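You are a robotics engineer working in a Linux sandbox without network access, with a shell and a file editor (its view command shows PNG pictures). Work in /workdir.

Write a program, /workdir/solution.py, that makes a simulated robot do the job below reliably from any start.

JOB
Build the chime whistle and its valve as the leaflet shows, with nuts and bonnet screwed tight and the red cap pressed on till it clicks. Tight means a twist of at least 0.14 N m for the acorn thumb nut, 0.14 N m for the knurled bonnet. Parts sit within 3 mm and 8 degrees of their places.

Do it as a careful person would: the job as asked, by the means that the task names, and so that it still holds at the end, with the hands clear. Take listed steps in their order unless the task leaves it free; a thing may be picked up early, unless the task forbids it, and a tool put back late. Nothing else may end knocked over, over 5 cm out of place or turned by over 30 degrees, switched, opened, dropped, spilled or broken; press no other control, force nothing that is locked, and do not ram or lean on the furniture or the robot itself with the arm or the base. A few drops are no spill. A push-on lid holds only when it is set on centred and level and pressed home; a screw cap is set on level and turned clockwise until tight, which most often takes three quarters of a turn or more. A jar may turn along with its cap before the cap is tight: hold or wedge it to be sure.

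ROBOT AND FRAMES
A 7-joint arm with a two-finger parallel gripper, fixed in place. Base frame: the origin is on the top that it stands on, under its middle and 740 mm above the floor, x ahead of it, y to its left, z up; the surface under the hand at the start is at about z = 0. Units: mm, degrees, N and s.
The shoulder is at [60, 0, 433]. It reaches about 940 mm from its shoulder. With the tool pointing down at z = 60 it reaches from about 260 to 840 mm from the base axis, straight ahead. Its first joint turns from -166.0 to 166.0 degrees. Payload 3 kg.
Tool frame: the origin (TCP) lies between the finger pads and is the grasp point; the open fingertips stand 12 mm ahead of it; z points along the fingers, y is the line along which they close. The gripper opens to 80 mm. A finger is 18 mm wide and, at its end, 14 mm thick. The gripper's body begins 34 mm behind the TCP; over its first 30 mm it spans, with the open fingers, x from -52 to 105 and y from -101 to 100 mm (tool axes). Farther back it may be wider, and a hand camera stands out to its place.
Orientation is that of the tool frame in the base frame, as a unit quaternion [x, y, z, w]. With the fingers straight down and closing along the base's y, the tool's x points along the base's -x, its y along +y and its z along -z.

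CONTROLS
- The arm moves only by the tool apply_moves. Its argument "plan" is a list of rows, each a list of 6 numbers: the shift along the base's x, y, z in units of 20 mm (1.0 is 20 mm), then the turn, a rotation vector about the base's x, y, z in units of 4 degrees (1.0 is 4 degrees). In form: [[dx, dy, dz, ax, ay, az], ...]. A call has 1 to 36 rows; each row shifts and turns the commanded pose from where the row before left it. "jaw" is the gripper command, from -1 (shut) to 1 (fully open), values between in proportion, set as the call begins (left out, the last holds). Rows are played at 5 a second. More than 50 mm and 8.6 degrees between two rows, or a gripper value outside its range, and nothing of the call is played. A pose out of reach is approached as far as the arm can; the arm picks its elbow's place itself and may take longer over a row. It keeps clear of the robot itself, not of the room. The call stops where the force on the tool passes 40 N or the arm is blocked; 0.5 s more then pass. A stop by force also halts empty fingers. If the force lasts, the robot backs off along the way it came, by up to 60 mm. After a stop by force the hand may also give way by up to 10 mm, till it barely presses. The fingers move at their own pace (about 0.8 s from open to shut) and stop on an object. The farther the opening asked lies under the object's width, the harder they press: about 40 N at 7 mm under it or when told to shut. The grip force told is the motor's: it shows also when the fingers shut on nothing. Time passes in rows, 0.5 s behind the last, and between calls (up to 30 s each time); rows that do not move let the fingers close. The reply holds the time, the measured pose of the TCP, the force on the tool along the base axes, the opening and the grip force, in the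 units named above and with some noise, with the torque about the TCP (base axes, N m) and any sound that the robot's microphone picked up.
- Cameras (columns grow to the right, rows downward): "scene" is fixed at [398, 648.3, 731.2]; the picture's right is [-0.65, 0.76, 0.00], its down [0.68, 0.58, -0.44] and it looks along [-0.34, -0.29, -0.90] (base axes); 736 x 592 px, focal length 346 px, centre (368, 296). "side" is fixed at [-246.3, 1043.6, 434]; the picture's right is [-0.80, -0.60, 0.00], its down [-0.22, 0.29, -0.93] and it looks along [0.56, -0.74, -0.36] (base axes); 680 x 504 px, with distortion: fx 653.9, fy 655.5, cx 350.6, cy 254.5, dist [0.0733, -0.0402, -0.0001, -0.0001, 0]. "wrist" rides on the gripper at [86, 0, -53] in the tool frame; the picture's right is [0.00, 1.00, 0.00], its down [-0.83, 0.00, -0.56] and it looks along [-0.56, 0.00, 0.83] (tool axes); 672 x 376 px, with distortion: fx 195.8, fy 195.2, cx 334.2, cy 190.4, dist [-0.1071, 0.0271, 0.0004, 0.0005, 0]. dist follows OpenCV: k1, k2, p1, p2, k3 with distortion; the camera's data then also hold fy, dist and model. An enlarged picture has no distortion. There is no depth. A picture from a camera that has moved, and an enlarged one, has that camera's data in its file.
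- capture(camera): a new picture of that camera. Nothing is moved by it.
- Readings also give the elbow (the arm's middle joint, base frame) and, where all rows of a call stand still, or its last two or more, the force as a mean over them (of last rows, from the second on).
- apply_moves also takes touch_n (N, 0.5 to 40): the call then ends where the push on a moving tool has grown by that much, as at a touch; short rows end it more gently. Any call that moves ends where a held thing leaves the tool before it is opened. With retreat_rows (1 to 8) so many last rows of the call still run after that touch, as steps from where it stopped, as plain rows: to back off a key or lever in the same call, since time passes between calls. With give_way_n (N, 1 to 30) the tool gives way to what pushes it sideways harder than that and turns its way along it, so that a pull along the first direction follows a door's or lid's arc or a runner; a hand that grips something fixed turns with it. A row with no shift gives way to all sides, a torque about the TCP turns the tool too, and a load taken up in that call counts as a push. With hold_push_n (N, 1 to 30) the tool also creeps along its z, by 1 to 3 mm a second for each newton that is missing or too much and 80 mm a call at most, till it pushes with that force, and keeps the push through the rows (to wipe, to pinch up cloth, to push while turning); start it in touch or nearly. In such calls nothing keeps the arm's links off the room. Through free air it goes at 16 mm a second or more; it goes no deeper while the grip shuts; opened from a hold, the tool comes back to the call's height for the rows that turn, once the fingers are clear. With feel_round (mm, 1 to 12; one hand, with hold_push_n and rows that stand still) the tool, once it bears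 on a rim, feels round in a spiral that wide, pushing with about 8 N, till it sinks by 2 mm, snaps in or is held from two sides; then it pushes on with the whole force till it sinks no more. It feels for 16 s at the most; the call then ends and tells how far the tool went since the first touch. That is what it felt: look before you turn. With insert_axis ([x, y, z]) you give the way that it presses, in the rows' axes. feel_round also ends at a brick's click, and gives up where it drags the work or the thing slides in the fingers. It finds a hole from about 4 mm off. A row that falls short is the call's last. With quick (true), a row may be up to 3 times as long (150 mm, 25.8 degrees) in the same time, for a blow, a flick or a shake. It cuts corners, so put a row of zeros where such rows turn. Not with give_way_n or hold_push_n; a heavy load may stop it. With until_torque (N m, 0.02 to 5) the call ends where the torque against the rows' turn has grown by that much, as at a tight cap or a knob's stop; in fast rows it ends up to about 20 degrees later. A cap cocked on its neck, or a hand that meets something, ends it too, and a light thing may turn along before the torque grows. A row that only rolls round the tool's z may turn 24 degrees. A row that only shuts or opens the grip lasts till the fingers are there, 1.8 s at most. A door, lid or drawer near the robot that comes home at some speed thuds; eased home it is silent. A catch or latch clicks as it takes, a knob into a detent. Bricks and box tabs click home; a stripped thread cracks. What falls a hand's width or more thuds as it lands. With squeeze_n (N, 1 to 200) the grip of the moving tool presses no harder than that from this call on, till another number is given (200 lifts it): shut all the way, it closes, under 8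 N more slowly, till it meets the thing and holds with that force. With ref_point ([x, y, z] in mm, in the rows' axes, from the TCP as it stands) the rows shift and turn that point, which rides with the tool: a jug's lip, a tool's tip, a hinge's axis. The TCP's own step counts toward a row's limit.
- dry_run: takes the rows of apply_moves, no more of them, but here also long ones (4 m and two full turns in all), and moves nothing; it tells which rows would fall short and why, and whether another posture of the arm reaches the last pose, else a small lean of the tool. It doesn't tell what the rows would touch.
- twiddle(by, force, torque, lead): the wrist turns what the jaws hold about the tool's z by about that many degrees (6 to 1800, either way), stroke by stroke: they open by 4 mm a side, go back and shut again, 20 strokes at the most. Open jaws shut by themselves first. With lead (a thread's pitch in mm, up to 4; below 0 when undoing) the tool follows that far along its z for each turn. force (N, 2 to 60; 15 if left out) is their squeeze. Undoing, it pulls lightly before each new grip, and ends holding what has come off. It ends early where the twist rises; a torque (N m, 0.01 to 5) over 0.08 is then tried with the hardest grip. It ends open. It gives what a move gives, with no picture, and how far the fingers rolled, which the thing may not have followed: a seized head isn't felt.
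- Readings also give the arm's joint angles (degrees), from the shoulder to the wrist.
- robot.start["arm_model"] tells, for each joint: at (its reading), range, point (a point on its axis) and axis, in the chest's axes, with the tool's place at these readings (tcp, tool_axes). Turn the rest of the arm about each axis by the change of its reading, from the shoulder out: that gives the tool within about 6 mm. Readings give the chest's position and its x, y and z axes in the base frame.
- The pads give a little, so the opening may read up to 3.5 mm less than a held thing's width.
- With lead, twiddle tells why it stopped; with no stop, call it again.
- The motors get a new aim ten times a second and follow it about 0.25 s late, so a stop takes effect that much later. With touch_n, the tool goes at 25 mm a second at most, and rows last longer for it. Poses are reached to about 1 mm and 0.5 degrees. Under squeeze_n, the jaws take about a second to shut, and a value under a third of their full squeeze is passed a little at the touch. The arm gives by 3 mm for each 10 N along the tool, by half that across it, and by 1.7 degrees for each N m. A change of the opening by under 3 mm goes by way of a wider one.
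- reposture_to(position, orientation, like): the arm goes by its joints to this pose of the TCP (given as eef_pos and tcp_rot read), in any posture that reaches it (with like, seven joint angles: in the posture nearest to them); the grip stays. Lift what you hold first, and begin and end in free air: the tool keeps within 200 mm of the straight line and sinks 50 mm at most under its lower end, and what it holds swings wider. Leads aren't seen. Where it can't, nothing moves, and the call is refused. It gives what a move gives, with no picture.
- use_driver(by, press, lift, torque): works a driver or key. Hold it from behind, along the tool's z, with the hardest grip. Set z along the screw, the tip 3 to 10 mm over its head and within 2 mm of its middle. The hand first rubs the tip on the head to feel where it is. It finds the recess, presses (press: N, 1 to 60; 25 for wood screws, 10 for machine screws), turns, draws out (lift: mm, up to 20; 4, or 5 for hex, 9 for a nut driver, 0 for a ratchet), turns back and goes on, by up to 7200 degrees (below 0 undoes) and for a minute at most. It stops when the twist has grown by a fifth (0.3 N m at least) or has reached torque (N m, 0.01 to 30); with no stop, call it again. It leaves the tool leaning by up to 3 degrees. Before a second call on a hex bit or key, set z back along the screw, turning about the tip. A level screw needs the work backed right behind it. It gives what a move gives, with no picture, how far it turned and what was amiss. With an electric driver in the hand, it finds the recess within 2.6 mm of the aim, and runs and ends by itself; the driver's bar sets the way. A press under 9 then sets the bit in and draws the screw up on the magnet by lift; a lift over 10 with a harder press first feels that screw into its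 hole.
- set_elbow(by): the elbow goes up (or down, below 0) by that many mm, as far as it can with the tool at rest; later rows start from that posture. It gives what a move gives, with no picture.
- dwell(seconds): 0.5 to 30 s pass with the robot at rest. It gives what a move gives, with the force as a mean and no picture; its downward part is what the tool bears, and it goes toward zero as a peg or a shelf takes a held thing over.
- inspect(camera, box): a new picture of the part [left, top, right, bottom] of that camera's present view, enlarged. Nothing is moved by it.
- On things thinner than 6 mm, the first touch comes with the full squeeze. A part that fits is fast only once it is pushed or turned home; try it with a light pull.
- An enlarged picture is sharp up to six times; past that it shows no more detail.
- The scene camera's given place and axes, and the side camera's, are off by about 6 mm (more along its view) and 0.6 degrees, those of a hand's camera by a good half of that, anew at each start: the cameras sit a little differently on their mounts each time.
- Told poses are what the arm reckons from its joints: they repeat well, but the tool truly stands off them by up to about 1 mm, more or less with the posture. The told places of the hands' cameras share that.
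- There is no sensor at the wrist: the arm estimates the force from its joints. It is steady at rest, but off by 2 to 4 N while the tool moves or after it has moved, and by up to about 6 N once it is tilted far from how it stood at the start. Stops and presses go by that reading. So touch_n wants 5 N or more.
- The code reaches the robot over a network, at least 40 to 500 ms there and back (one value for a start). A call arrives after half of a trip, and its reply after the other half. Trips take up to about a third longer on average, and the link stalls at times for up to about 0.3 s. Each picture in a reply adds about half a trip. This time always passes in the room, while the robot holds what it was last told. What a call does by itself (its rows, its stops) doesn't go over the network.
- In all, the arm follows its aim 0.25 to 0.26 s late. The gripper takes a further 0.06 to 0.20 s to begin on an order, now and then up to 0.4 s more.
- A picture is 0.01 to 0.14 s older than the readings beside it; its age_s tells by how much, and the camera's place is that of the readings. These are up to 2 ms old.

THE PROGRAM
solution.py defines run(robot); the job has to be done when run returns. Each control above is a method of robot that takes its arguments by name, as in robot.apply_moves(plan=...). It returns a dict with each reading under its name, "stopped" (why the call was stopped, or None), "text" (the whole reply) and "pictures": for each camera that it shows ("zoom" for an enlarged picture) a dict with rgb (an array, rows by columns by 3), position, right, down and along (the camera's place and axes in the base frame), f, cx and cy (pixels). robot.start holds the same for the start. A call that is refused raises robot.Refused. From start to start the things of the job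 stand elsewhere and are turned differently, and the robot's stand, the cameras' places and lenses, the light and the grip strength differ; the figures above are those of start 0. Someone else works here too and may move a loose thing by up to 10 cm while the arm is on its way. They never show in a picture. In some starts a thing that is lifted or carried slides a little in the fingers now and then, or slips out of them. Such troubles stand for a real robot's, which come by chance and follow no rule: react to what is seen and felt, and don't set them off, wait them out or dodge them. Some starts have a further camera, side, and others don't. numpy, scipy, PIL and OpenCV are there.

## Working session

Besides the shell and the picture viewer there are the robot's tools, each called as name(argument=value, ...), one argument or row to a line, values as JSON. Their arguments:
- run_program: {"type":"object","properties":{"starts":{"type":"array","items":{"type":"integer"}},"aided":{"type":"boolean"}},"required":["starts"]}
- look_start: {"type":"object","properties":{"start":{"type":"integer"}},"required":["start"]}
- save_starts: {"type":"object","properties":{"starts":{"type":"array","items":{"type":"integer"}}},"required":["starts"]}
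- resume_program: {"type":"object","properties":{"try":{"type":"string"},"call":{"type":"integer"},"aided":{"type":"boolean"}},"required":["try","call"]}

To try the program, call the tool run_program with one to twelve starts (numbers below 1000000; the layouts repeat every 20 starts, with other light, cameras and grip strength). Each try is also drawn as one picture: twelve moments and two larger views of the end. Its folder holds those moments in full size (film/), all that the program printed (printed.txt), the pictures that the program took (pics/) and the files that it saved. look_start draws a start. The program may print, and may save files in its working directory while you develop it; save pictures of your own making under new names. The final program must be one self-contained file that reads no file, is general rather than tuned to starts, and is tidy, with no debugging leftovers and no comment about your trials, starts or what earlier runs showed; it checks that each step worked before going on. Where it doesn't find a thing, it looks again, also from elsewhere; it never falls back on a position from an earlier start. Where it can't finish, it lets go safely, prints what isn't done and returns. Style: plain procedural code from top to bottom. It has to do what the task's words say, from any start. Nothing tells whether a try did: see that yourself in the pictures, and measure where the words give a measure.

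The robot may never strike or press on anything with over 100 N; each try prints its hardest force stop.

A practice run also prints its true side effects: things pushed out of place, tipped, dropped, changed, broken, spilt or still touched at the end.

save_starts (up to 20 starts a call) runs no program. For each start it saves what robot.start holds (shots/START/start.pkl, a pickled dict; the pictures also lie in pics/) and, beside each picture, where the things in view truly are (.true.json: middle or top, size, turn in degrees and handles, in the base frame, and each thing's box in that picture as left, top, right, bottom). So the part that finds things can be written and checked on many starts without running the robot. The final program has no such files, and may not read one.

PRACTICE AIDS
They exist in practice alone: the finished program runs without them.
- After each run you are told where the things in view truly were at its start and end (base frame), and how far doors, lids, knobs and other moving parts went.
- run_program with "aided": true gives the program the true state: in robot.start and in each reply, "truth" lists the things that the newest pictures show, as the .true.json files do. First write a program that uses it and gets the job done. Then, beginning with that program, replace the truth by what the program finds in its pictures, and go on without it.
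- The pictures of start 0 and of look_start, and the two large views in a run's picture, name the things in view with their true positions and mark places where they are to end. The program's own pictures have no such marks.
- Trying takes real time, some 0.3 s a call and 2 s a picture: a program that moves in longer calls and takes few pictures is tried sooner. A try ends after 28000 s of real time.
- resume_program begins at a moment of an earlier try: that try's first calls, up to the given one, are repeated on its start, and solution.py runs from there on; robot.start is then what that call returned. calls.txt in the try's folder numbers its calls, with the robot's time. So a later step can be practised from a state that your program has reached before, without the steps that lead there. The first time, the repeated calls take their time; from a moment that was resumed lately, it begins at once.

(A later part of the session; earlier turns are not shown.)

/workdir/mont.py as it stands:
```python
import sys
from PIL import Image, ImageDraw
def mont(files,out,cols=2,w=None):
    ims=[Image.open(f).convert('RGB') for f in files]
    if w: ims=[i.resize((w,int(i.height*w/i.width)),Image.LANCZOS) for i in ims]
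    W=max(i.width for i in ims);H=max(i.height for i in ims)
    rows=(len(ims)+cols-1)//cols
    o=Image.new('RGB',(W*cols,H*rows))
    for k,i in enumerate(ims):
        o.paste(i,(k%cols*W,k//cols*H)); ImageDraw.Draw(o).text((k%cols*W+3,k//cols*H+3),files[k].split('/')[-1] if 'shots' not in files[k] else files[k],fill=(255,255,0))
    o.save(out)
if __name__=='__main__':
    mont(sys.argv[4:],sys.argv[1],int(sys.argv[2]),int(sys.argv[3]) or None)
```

View /workdir/pics/a.png

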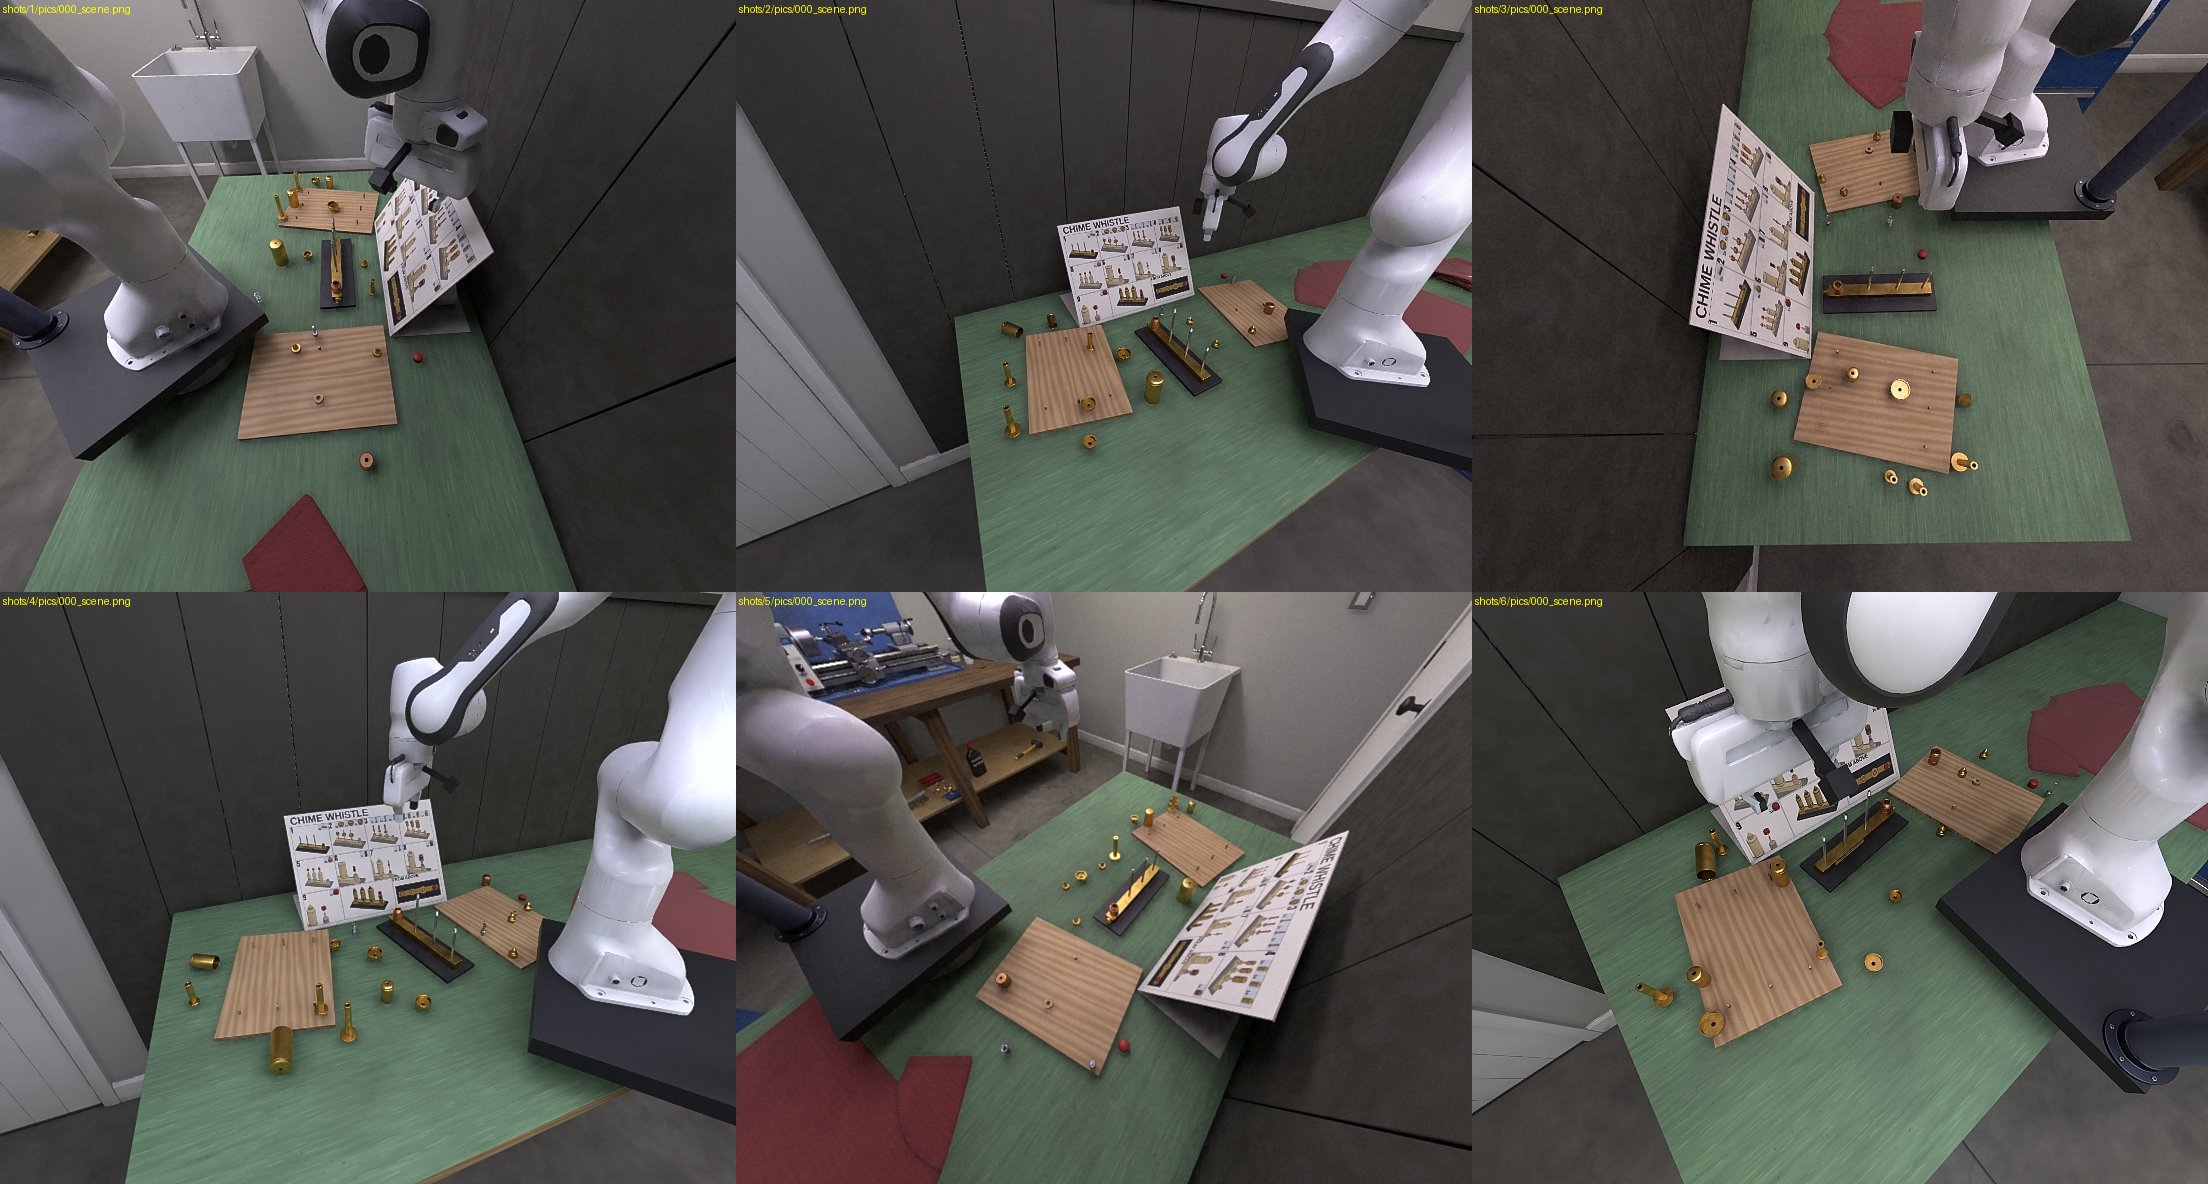

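View /workdir/pics/b.png

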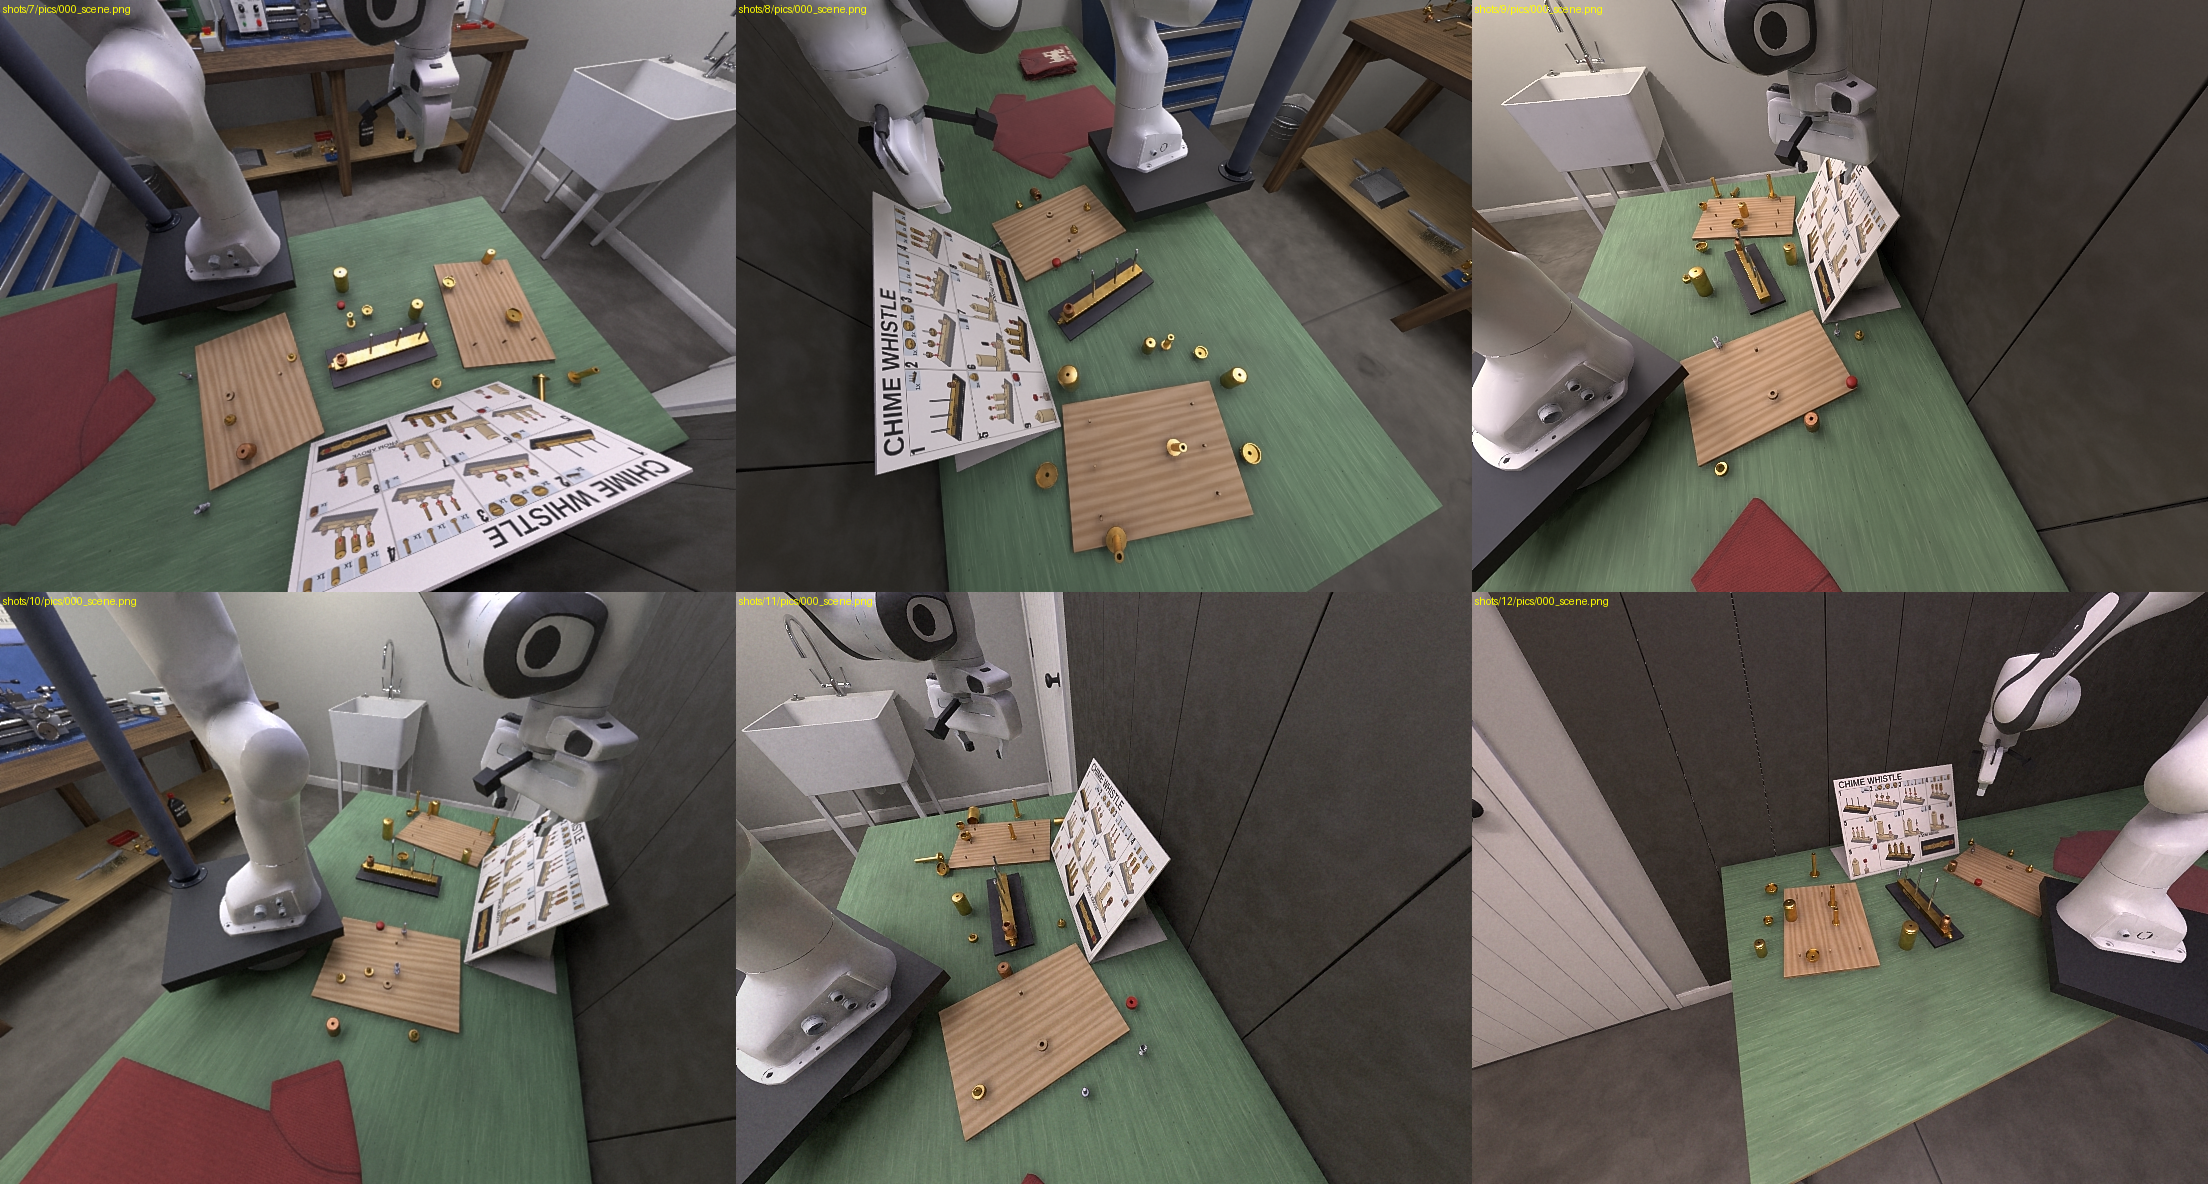

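View /workdir/pics/c.png

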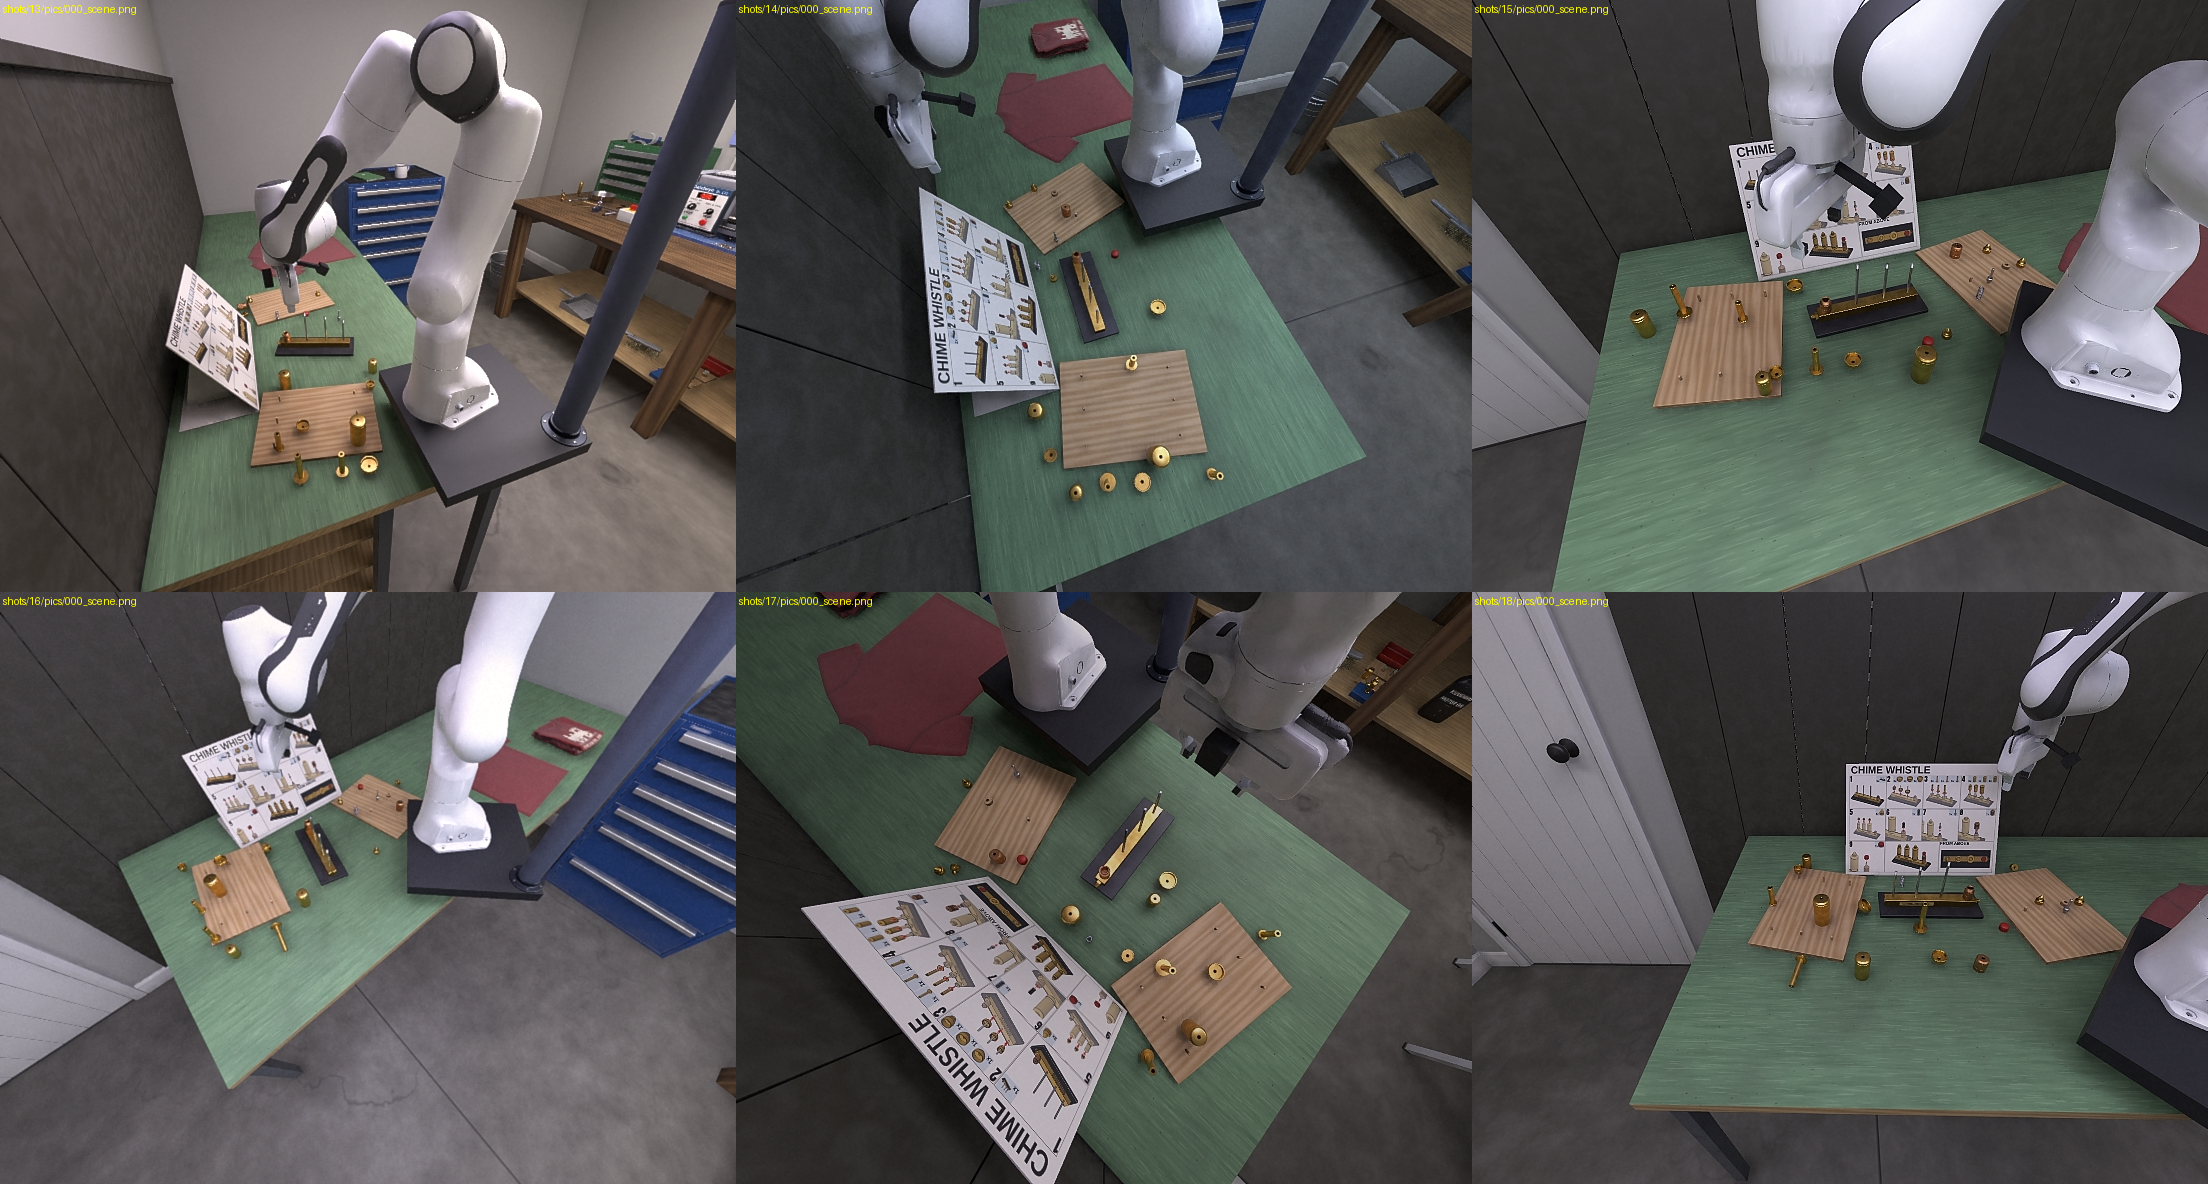

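```bash
cd /workdir; python3 - <<'E'
import pickle, numpy as np
np.set_printoptions(precision=3,suppress=True,linewidth=150)
# standard Panda DH
def fk(q):
    a=[0,0,0,82.5,-82.5,0,88]; d=[333,0,316,0,384,0,0]; al=[0,-90,90,90,-90,90,90]
    T=np.eye(4);T[:3,3]=[60,0,100];Ts=[]
    for i in range(7):
        c,s=np.cos(np.radians(al[i])),np.sin(np.radians(al[i])); ct,st=np.cos(q[i]),np.sin(q[i])
        T=T@np.array([[ct,-st,0,a[i]],[st*c,ct*c,-s,-s*d[i]],[st*s,ct*s,c,c*d[i]],[0,0,0,1]]);Ts.append(T)
    return Ts
from scipy.spatial.transform import Rotation as R
for s in range(20):
    d=pickle.load(open(f'shots/{s}/start.pkl','rb'))
    m=d['arm_model'];q=np.array(m['at'])
    qq=np.radians([q[0],q[1],q[2],-q[3],q[4],180-q[5],q[6]])
    Ts=fk(qq);T=Ts[-1]
    Rt=R.from_quat(d['tcp_rot']).as_matrix()
    w=d['pictures']['wrist']
    Rc=np.array([w['right'],w['down'],w['along']]).T
    print(s,q,T[:3,:3].T@(np.array(d['eef_pos'])-T[:3,3]),R.from_matrix(T[:3,:3].T@Rt).as_rotvec(degrees=True),Rt.T@(w['position']-d['eef_pos']),R.from_matrix(Rt.T@Rc).as_rotvec(degrees=True),w['f'],w['cx'],w['cy'],w['dist'])
E
cat > solution.py <<'E'
import numpy as np, time, os, sys
def run(robot):
    print(os.getcwd(), sys.version, os.listdir('.'), os.path.exists('/workdir/mont.py'), [a for a in dir(robot) if a[0]!='_'])
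    t=time.time()
    r=robot.apply_moves(plan=[[1,0,0,0,0,0]]*3); print(time.time()-t, r['text'], list(r), list(r['pictures'])); t=time.time()
    r=robot.apply_moves(plan=[[-1,0,0,0,0,0]]*3+[[0]*6]*30); print(time.time()-t, r['text'], list(r['pictures'])); t=time.time()
    r=robot.capture(camera='wrist'); print(time.time()-t, r['text'], list(r), list(r['pictures'])); t=time.time()
    r=robot.inspect(camera='wrist',box=[300,150,412,212]); print(time.time()-t, r['text'], list(r), list(r['pictures'])); t=time.time()
    r=robot.inspect(camera='wrist',box=[300,150,340,190]); print(time.time()-t, r['text'], list(r), r['pictures']['zoom']['rgb'].shape); t=time.time()
    r=robot.dwell(seconds=0.5); print(time.time()-t, r['text'], list(r)); t=time.time()
    r=robot.dry_run(plan=[[0,0,-10,0,0,0],[0,30,0,0,0,0]]); print(time.time()-t, r['text'], list(r)); t=time.time()
    r=robot.reposture_to(position=[300,300,300],orientation=[0,1,0,0]); print(time.time()-t, r['text'], list(r)); t=time.time()
    r=robot.reposture_to(position=[300,300,290],orientation=[0,1,0,0]); print(time.time()-t, r['text'], list(r)); t=time.time()
    r=robot.set_elbow(by=-30); print(time.time()-t, r['text'], list(r)); t=time.time()
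    r=robot.twiddle(by=200); print(time.time()-t, r['text'], list(r)); t=time.time()
E
```

```text
0 [ 82.15   2.73   0.99 144.83  -0.08  32.46  83.23] [ -0.08    0.006 207.061] [  0.01   -0.03  179.976] [ 85.6  -0.2 -53.6] [-26.769 -26.861  87.14 ] 195.8 334.2 190.4 [-0.107  0.027  0.     0.001  0.   ]
1 [-35.11  -1.63  -0.18 143.98  -0.11  37.57 -35.31] [  0.14    0.122 206.902] [ -0.046   0.028 179.993] [ 86.5    -0.135 -53.8  ] [-26.784 -26.763  87.097] 195.8 334.2 190.4 [-0.107  0.027  0.     0.001  0.   ]
2 [-34.19  -4.85  -0.74 156.03  -0.12  28.82 -34.8 ] [ -0.058  -0.094 207.074] [ -0.004   0.006 179.978] [ 87.   -0.2 -54. ] [-26.754 -26.803  87.128] 195.8 334.2 190.4 [-0.107  0.027  0.     0.001  0.   ]
3 [ 53.17 -22.59   1.19 156.82   0.64  45.8   53.75] [ -0.221  -0.148 206.931] [  0.032  -0.04  179.958] [ 86.8     0.074 -53.8  ] [-26.718 -26.729  87.049] 195.8 334.2 190.4 [-0.107  0.027  0.     0.001  0.   ]
4 [ 14.66 -11.71 -29.68 149.19  -8.76  41.33  -7.9 ] [ -0.105  -0.118 206.912] [ -0.031  -0.015 179.994] [ 86.3   0.1 -53.8] [-26.824 -26.867  87.017] 195.8 334.2 190.4 [-0.107  0.027  0.     0.001  0.   ]
5 [ 11.8    4.3    0.49 138.05  -0.07  37.67  12.33] [  0.049   0.119 207.055] [  -0.028    0.016 -179.986] [ 87.   -0.3 -53.9] [-26.772 -26.798  86.964] 195.8 334.2 190.4 [-0.107  0.027  0.     0.001  0.   ]
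6 [ 49.84  -3.85   3.42 146.72   0.42  37.12  52.95] [  0.017  -0.084 206.937] [  0.026   0.027 179.967] [ 87.1   0.2 -54.1] [-26.727 -26.727  87.145] 195.8 334.2 190.4 [-0.107  0.027  0.     0.001  0.   ]
7 [  0.36 -11.36   0.53 154.45   0.2   37.09   0.64] [ -0.123  -0.082 206.789] [ -0.076   0.021 179.965] [ 86.215   0.272 -53.656] [-26.833 -26.919  87.149] 195.8 334.2 190.4 [-0.107  0.027  0.     0.001  0.   ]
8 [ 27.8    3.14   0.17 136.04  -0.02  40.83  27.96] [ -0.068  -0.285 207.022] [  -0.011    0.013 -179.975] [ 86.6   0.4 -53.9] [-26.889 -26.775  86.978] 195.8 334.2 190.4 [-0.107  0.027  0.     0.001  0.   ]
9 [-22.45   1.55  -1.21 137.17   0.01  41.25 -23.78] [  0.121   0.016 206.857] [ -0.027  -0.057 179.998] [ 86.801  -0.326 -53.8  ] [-26.825 -26.678  87.113] 195.8 334.2 190.4 [-0.107  0.027  0.     0.001  0.   ]
10 [ 12.91 -17.23 -41.82 146.4  -15.41  47.61 -17.08] [  0.044   0.074 206.921] [  0.059   0.066 179.991] [ 86.692  -0.4   -54.073] [-26.751 -26.805  87.153] 195.8 334.2 190.4 [-0.107  0.027  0.     0.001  0.   ]
11 [  0.22  -7.99   1.33 143.42   0.2   44.55   1.39] [  0.063   0.152 206.852] [   0.03     0.069 -179.995] [ 87.1  -0.1 -53.8] [-26.856 -26.89   87.029] 195.8 334.2 190.4 [-0.107  0.027  0.     0.001  0.   ]
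12 [-38.36  -8.52  -1.67 156.53  -0.48  32.11 -39.6 ] [ -0.063   0.182 207.148] [ -0.025  -0.065 179.995] [ 86.109   0.009 -54.328] [-26.78  -26.873  87.026] 195.8 334.2 190.4 [-0.107  0.027  0.     0.001  0.   ]
13 [-44.87 -10.84   0.15 156.85   0.08  33.99 -44.72] [  0.006  -0.228 207.01 ] [   0.018   -0.018 -179.954] [ 86.1     0.028 -53.9  ] [-26.921 -26.872  87.063] 195.8 334.2 190.4 [-0.107  0.027  0.     0.001  0.   ]
14 [  6.86   0.26   0.55 135.77   0.    44.01   7.44] [ -0.011  -0.199 206.973] [  0.063  -0.004 179.97 ] [ 86.7  -0.5 -53.8] [-26.738 -26.814  87.1  ] 195.8 334.2 190.4 [-0.107  0.027  0.     0.001  0.   ]
15 [ 19.9  -11.91   2.51 153.62   0.84  38.31  21.72] [  0.191   0.076 206.84 ] [  0.043  -0.013 179.977] [ 87.1   0.  -54. ] [-26.773 -26.83   87.208] 195.8 334.2 190.4 [-0.107  0.027  0.     0.001  0.   ]
16 [  5.72  -8.15  -7.53 150.42  -1.85  37.73  -0.34] [  0.111   0.223 206.976] [ -0.091   0.077 179.955] [ 86.908   0.066 -53.726] [-26.87  -26.664  87.114] 195.8 334.2 190.4 [-0.107  0.027  0.     0.001  0.   ]
17 [ 83.12   0.66   1.   148.71   0.08  30.64  84.09] [  0.026   0.022 207.125] [ -0.097  -0.007 179.961] [ 86.708   0.5   -54.027] [-26.891 -26.834  87.078] 195.8 334.2 190.4 [-0.107  0.027  0.     0.001  0.   ]
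18 [-24.1    3.54  -1.67 141.55   0.11  34.91 -25.88] [ -0.027   0.039 207.13 ] [  -0.025    0.058 -179.977] [ 86.9   0.  -54.3] [-26.751 -26.847  87.15 ] 195.8 334.2 190.4 [-0.107  0.027  0.     0.001  0.   ]
19 [ 83.79  -0.87  17.3  142.91   0.48  37.85 100.58] [  0.004  -0.049 206.951] [  0.077  -0.08  179.9  ] [ 86.5     0.254 -54.1  ] [-26.764 -26.812  87.126] 195.8 334.2 190.4 [-0.107  0.027  0.     0.001  0.   ]
```

run_program(
  starts=[0],
)

```text
start 0: the program ran to its end; ended at 23 s after 11 calls; force stops 0; side effects: none; picture: runs/003_start0/film.png
truly, at the start (base frame, mm): whistle manifold middle [354.0, 301.0, 70.0], turned -83.0 degrees; small steam chamber middle [125.0, 365.0, 11.0], turned 69.0 degrees; small whistle spindle middle [127.0, 622.0, 9.0], turned 82.0 degrees; small whistle bell middle [529.0, 566.0, 23.0], turned 33.0 degrees; middle steam chamber middle [265.0, 470.0, 11.0], turned 145.0 degrees; middle whistle spindle middle [269.0, 742.0, 35.0], turned 119.0 degrees; middle whistle bell middle [249.0, 362.0, 29.0], turned -115.0 degrees; large steam chamber middle [185.0, 554.0, 21.0], turned 106.0 degrees; large whistle spindle middle [468.0, 591.0, 52.0], turned 167.0 degrees; large whistle bell middle [215.0, 278.0, 36.0], turned -34.0 degrees; valve spring middle [238.0, 175.0, 15.0], turned 52.0 degrees; valve plunger middle [304.0, 152.0, 6.0], turned -159.0 degrees; acorn thumb nut middle [295.0, -64.0, 23.0], turned -150.0 degrees; acorn thumb nut middle [231.0, -138.0, 13.0], turned -129.0 degrees; acorn thumb nut middle [209.0, 36.0, 23.0], turned 102.0 degrees; knurled bonnet middle [377.0, -113.0, 17.0], turned -97.0 degrees
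truly, at the end (base frame, mm): whistle manifold middle [354.0, 301.0, 70.0], turned -83.0 degrees; small steam chamber middle [125.0, 365.0, 11.0], turned 69.0 degrees; small whistle spindle middle [127.0, 622.0, 9.0], turned 82.0 degrees; small whistle bell middle [529.0, 566.0, 23.0], turned 33.0 degrees; middle steam chamber middle [265.0, 470.0, 11.0], turned 145.0 degrees; middle whistle spindle middle [269.0, 742.0, 35.0], turned 119.0 degrees; middle whistle bell middle [249.0, 362.0, 29.0], turned -115.0 degrees; large steam chamber middle [185.0, 554.0, 21.0], turned 106.0 degrees; large whistle spindle middle [468.0, 591.0, 52.0], turned 167.0 degrees; large whistle bell middle [215.0, 278.0, 36.0], turned -34.0 degrees; valve spring middle [238.0, 175.0, 15.0], turned 52.0 degrees; valve plunger middle [304.0, 152.0, 6.0], turned -159.0 degrees; acorn thumb nut middle [295.0, -64.0, 23.0], turned -150.0 degrees; acorn thumb nut middle [231.0, -138.0, 13.0], turned -129.0 degrees; acorn thumb nut middle [209.0, 36.0, 23.0], turned 102.0 degrees; knurled bonnet middle [377.0, -113.0, 17.0], turned -97.0 degrees
row 2: the arm is stretched; short by 272.0 mm and 0.0 degrees; no clear posture reaches the last pose from here) ['stopped', 'text', 'would fall short', 'pictures']
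2.033552885055542 time: 12.2
eef_pos: [300.0, 299.5, 300.2]
tcp_rot: [0.0, 1.0, 0.003, 0.001]
force: [-0.3, 0.8, -0.1]
wrist_torque: [-0.06, 0.01, 0.07]
opening: 80.1
grasp_force: 0.0
joint angles: [66.7, -16.2, -16.5, 157.7, -7.3, 37.8, 56.5]
elbow: [77.0, -20.9, 759.0]
chest position: [-0.1, -0.3, 433.1]
chest axes: [[1.0, -0.0001, 0.0], [0.0001, 1.0, 0.0], [0.0, 0.0, 1.0]] ['stopped', 'text', 'time', 'eef_pos', 'tcp_rot', 'force', 'wrist_torque', 'opening', 'grasp_force', 'joint angles', 'elbow', 'chest position', 'chest axes', 'pictures']
1.3550770282745361 time: 13.2
eef_pos: [300.3, 299.7, 290.3]
tcp_rot: [0.001, 1.0, 0.001, 0.002]
force: [-0.6, -0.2, 1.5]
wrist_torque: [0.03, -0.17, -0.01]
opening: 80.1
grasp_force: 0.0
joint angles: [66.7, -14.6, -16.5, 158.0, -7.2, 36.0, 56.6]
elbow: [80.0, -12.0, 759.1]
chest position: [-0.1, -0.2, 433.1]
chest axes: [[1.0, 0.0, 0.0], [0.0, 1.0, 0.0], [0.0, 0.0, 1.0]] ['stopped', 'text', 'time', 'eef_pos', 'tcp_rot', 'force', 'wrist_torque', 'opening', 'grasp_force', 'joint angles', 'elbow', 'chest position', 'chest axes', 'pictures']
2.0823867321014404 time: 15.1
eef_pos: [300.2, 299.7, 289.9]
tcp_rot: [0.0, 1.0, 0.0, 0.002]
force: [-0.3, 0.7, -0.3]
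wrist_torque: [-0.08, -0.06, 0.1]
opening: 80.1
grasp_force: 0.1
joint angles: [110.2, -27.7, -63.6, 156.0, -37.5, 43.5, 78.4]
elbow: [169.0, -82.0, 729.9]
chest position: [-0.1, -0.2, 433.1]
chest axes: [[1.0, 0.0, 0.0], [0.0, 1.0, 0.0], [0.0, 0.0, 1.0]] ['stopped', 'text', 'time', 'eef_pos', 'tcp_rot', 'force', 'wrist_torque', 'opening', 'grasp_force', 'joint angles', 'elbow', 'chest position', 'chest axes', 'pictures']
9.31361198425293 time: 22.7
eef_pos: [299.8, 299.9, 289.7]
tcp_rot: [0.0, 1.0, 0.001, 0.002]
force: [-0.1, -0.7, 0.3]
mean force: [-0.08, -0.69, 0.23]
wrist_torque: [0.1, -0.04, -0.01]
opening: 0.0
grasp_force: 8.2
joint angles: [110.0, -27.5, -63.5, 156.0, -37.3, 43.3, 78.3]
elbow: [168.0, -81.0, 729.9]
chest position: [-0.1, -0.2, 433.1]
chest axes: [[1.0, 0.0, 0.0], [0.0, 1.0, 0.0], [0.0, 0.0, 1.0]]
fingers rolled: 0.0
strokes: 0
stopped: the jaws are shut, and hold nothing ['stopped', 'text', 'time', 'eef_pos', 'tcp_rot', 'force', 'mean force', 'wrist_torque', 'opening', 'grasp_force', 'joint angles', 'elbow', 'chest position', 'chest axes', 'fingers rolled', 'strokes', 'pictures']
```

```bash
cd /workdir; grep -v -E "^(chest|elbow|wrist_torque|grasp_force|opening|force|tcp_rot)" runs/003_start0/printed.txt | head -60 | cut -c1-400; cat runs/003_start0/calls.txt; ls runs/003_start0/pics
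```

```text
/workdir/runs/003_start0 3.13.15 (main, Aug  5 2026, 12:25:43) [GCC 15.3.0] ['.link', 'solution.py', 'printed.txt', 'pics'] True ['Refused', 'start']
1.311692714691162 time: 1.2
eef_pos: [175.2, 457.7, 257.7]
joint angles: [77.5, 4.3, -1.6, 142.7, 0.4, 33.0, 75.5]
joints allow a turn about the tool's z of: [40.0, -280.0]
7.842916250228882 time: 8.5
eef_pos: [115.4, 457.0, 258.2]
mean force: [-0.01, 0.21, 1.16]
joint angles: [80.8, 2.6, 2.3, 144.9, -0.2, 32.5, 83.3]
joints allow a turn about the tool's z of: [30.0, -290.0]
1.8666925430297852 taken ['stopped', 'text', 'taken', 'pictures'] ['wrist']
1.1816191673278809 5.90 times; it has an f, cx and cy of its own ['stopped', 'text', '5.90 times; it has an f, cx and cy of its own', 'pictures'] ['zoom']
0.9765493869781494 9.06 times; it has an f, cx and cy of its own ['stopped', 'text', '9.06 times; it has an f, cx and cy of its own', 'pictures'] (378, 672, 3)
1.586320400238037 time: 10.5
eef_pos: [115.4, 457.0, 258.2]
mean force: [-0.12, 0.04, 1.07]
joint angles: [80.8, 2.6, 2.3, 144.9, -0.2, 32.5, 83.3]
0.809502363204956 would fall short: row 2 (row 2: the arm is stretched; short by 272.0 mm and 0.0 degrees; no clear posture reaches the last pose from here) ['stopped', 'text', 'would fall short', 'pictures']
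2.033552885055542 time: 12.2
eef_pos: [300.0, 299.5, 300.2]
joint angles: [66.7, -16.2, -16.5, 157.7, -7.3, 37.8, 56.5]
1.3550770282745361 time: 13.2
eef_pos: [300.3, 299.7, 290.3]
joint angles: [66.7, -14.6, -16.5, 158.0, -7.2, 36.0, 56.6]
2.0823867321014404 time: 15.1
eef_pos: [300.2, 299.7, 289.9]
joint angles: [110.2, -27.7, -63.6, 156.0, -37.5, 43.5, 78.4]
9.31361198425293 time: 22.7
eef_pos: [299.8, 299.9, 289.7]
mean force: [-0.08, -0.69, 0.23]
joint angles: [110.0, -27.5, -63.5, 156.0, -37.3, 43.3, 78.3]
fingers rolled: 0.0
strokes: 0
stopped: the jaws are shut, and hold nothing ['stopped', 'text', 'time', 'eef_pos', 'tcp_rot', 'force', 'mean force', 'wrist_torque', 'opening', 'grasp_force', 'joint angles', 'elbow', 'chest position', 'chest axes', 'fingers rolled', 'strokes', 'pictures']
1 1.2 s apply_moves
2 8.5 s apply_moves
3 8.7 s capture
4 9.0 s inspect
5 9.2 s inspect
6 10.5 s dwell
7 10.7 s dry_run
8 12.2 s reposture_to
9 13.2 s reposture_to
10 15.1 s set_elbow
11 22.7 s twiddle
000_scene.json
000_scene.png
000_side.json
000_side.png
000_wrist.json
000_wrist.png
004_wrist.json
004_wrist.png
005_zoom.json
005_zoom.png
006_zoom.json
006_zoom.png
```

```bash
cd /workdir; mkdir -p dev; cat > dev/base.py <<'E'
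import numpy as np, cv2, time, json
from scipy.spatial.transform import Rotation as Rot
UP=np.array([0,0,1.])
def rotz(d): return Rot.from_euler('z',d,degrees=True).as_matrix()
def tool_rot(az,tilt=0.):
    """az: direction of tool +x (camera side); tilt>0 raises the camera side"""
    return rotz(az)@Rot.from_euler('y',-tilt,degrees=True).as_matrix()@np.diag([1.,-1,-1])
def pose(r): return np.array(r['eef_pos']),Rot.from_quat(r['tcp_rot']).as_matrix()
def project(pic,P):
    P=np.asarray(P,float); C=np.array([pic['right'],pic['down'],pic['along']]); q=(P-pic['position'])@C.T
    x=q[...,0]/q[...,2];y=q[...,1]/q[...,2]
    if 'dist' in pic:
        k1,k2,p1,p2,k3=pic['dist'];r2=x*x+y*y;g=1+k1*r2+k2*r2*r2+k3*r2**3
        x,y=x*g+2*p1*x*y+p2*(r2+2*x*x),y*g+p1*(r2+2*y*y)+2*p2*x*y
    return np.stack([pic['f']*x+pic['cx'],pic.get('fy',pic['f'])*y+pic['cy']],-1)
def wristcam(r,start):
    p0,R0=pose(start);w=start['pictures']['wrist'];p,R=pose(r);D=R@R0.T
    c=dict(w);c['position']=p+D@(w['position']-p0)
    for k in('right','down','along'):c[k]=D@w[k]
    return c
def line(robot,r,p,R,step=40,astep=8,**kw):
    p0,R0=pose(r);d=np.asarray(p)-p0;w=Rot.from_matrix(R@R0.T).as_rotvec(degrees=True)
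    n=int(max(1,np.ceil(np.linalg.norm(d)/step),np.ceil(np.linalg.norm(w)/astep)))
    return robot.apply_moves(plan=[list(d/n/20)+list(w/n/4)]*n,**kw)
def load(fn):
    from PIL import Image
    c=json.load(open(fn.replace('.png','.json')))
    c={k:(np.array(v,float) if isinstance(v,list) else v) for k,v in c.items()}
    c['rgb']=np.array(Image.open(fn).convert('RGB'));return c
E
cat > solution.py <<'E'
import sys; sys.path.insert(0,'/workdir/dev')
from base import *
def run(robot):
    t0=time.time(); st=robot.start; T=st['truth']; n=[0]
    def zoom(cam,c,P,half):
        u=project(c,np.array([P+np.array(d)*half for d in [(1,0,0),(-1,0,0),(0,1,0),(0,-1,0),(0,0,1),(0,0,-1)]]))
        H,W=c['rgb'].shape[:2]
        b=[max(0,u[:,0].min()),max(0,u[:,1].min()),min(W,u[:,0].max()),min(H,u[:,1].max())]
        try: r=robot.inspect(camera=cam,box=[int(x) for x in b])
        except robot.Refused as e: print('refused',e,b)
    r=st
    def go(p,R):
        r=robot.reposture_to(position=list(map(float,p)),orientation=Rot.from_matrix(R).as_quat().tolist())
        print('go',np.round(p,1),r['eef_pos'],r['joint angles'],r['stopped'],r['time'])
        return r
    if abs(st['eef_pos'][0]-114.9)<2:
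        for t in T:
            if 'manif' not in t['name']:
                u=project(st['pictures']['side'],t['centre'])
                if 10<u[0]<670 and 10<u[1]<494: zoom('side',st['pictures']['side'],np.array(t['centre']),max(t['size'])*.65)
        zoom('side',st['pictures']['side'],np.array([365,210,50.]),40)
        zoom('side',st['pictures']['side'],np.array(st['eef_pos'])+[0,0,20],70)
        zoom('side',st['pictures']['side'],np.array(st['eef_pos'])+[0,0,90],160)
        names=['small steam chamber','small whistle spindle','middle whistle spindle','large steam chamber','middle steam chamber','middle whistle bell','valve plunger','valve spring','knurled bonnet']
    else:
        names=['acorn thumb nut','knurled bonnet','valve spring','large steam chamber','large whistle bell','large whistle spindle','middle steam chamber']
    for nm in names:
        for t in T:
            if t['name']!=nm: continue
            if abs(st['eef_pos'][0]-114.9)>2 and t['tilt']==0: continue
            c=np.array(t['centre']); rad=np.hypot(*c[:2])
            if rad>830: continue
            az=np.degrees(np.arctan2(c[1],c[0]-60))+180
            if rad<300: c2=c.copy(); c2[:2]*=320/rad; az+=0
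            else: c2=c
            z=max(t['foot_top_z'][1]+40,110)
            r=go([c2[0],c2[1],230],tool_rot(az))
            r=line(robot,r,[c2[0],c2[1],z],tool_rot(az)); print(nm,r['eef_pos'],r['stopped'])
            zoom('wrist',wristcam(r,st),c,max(t['size'])*.65)
            r=line(robot,r,[c2[0],c2[1],230],tool_rot(az))
    robot.capture(camera='wrist')
    print('real',time.time()-t0)
E
```

```text
(no output)
```

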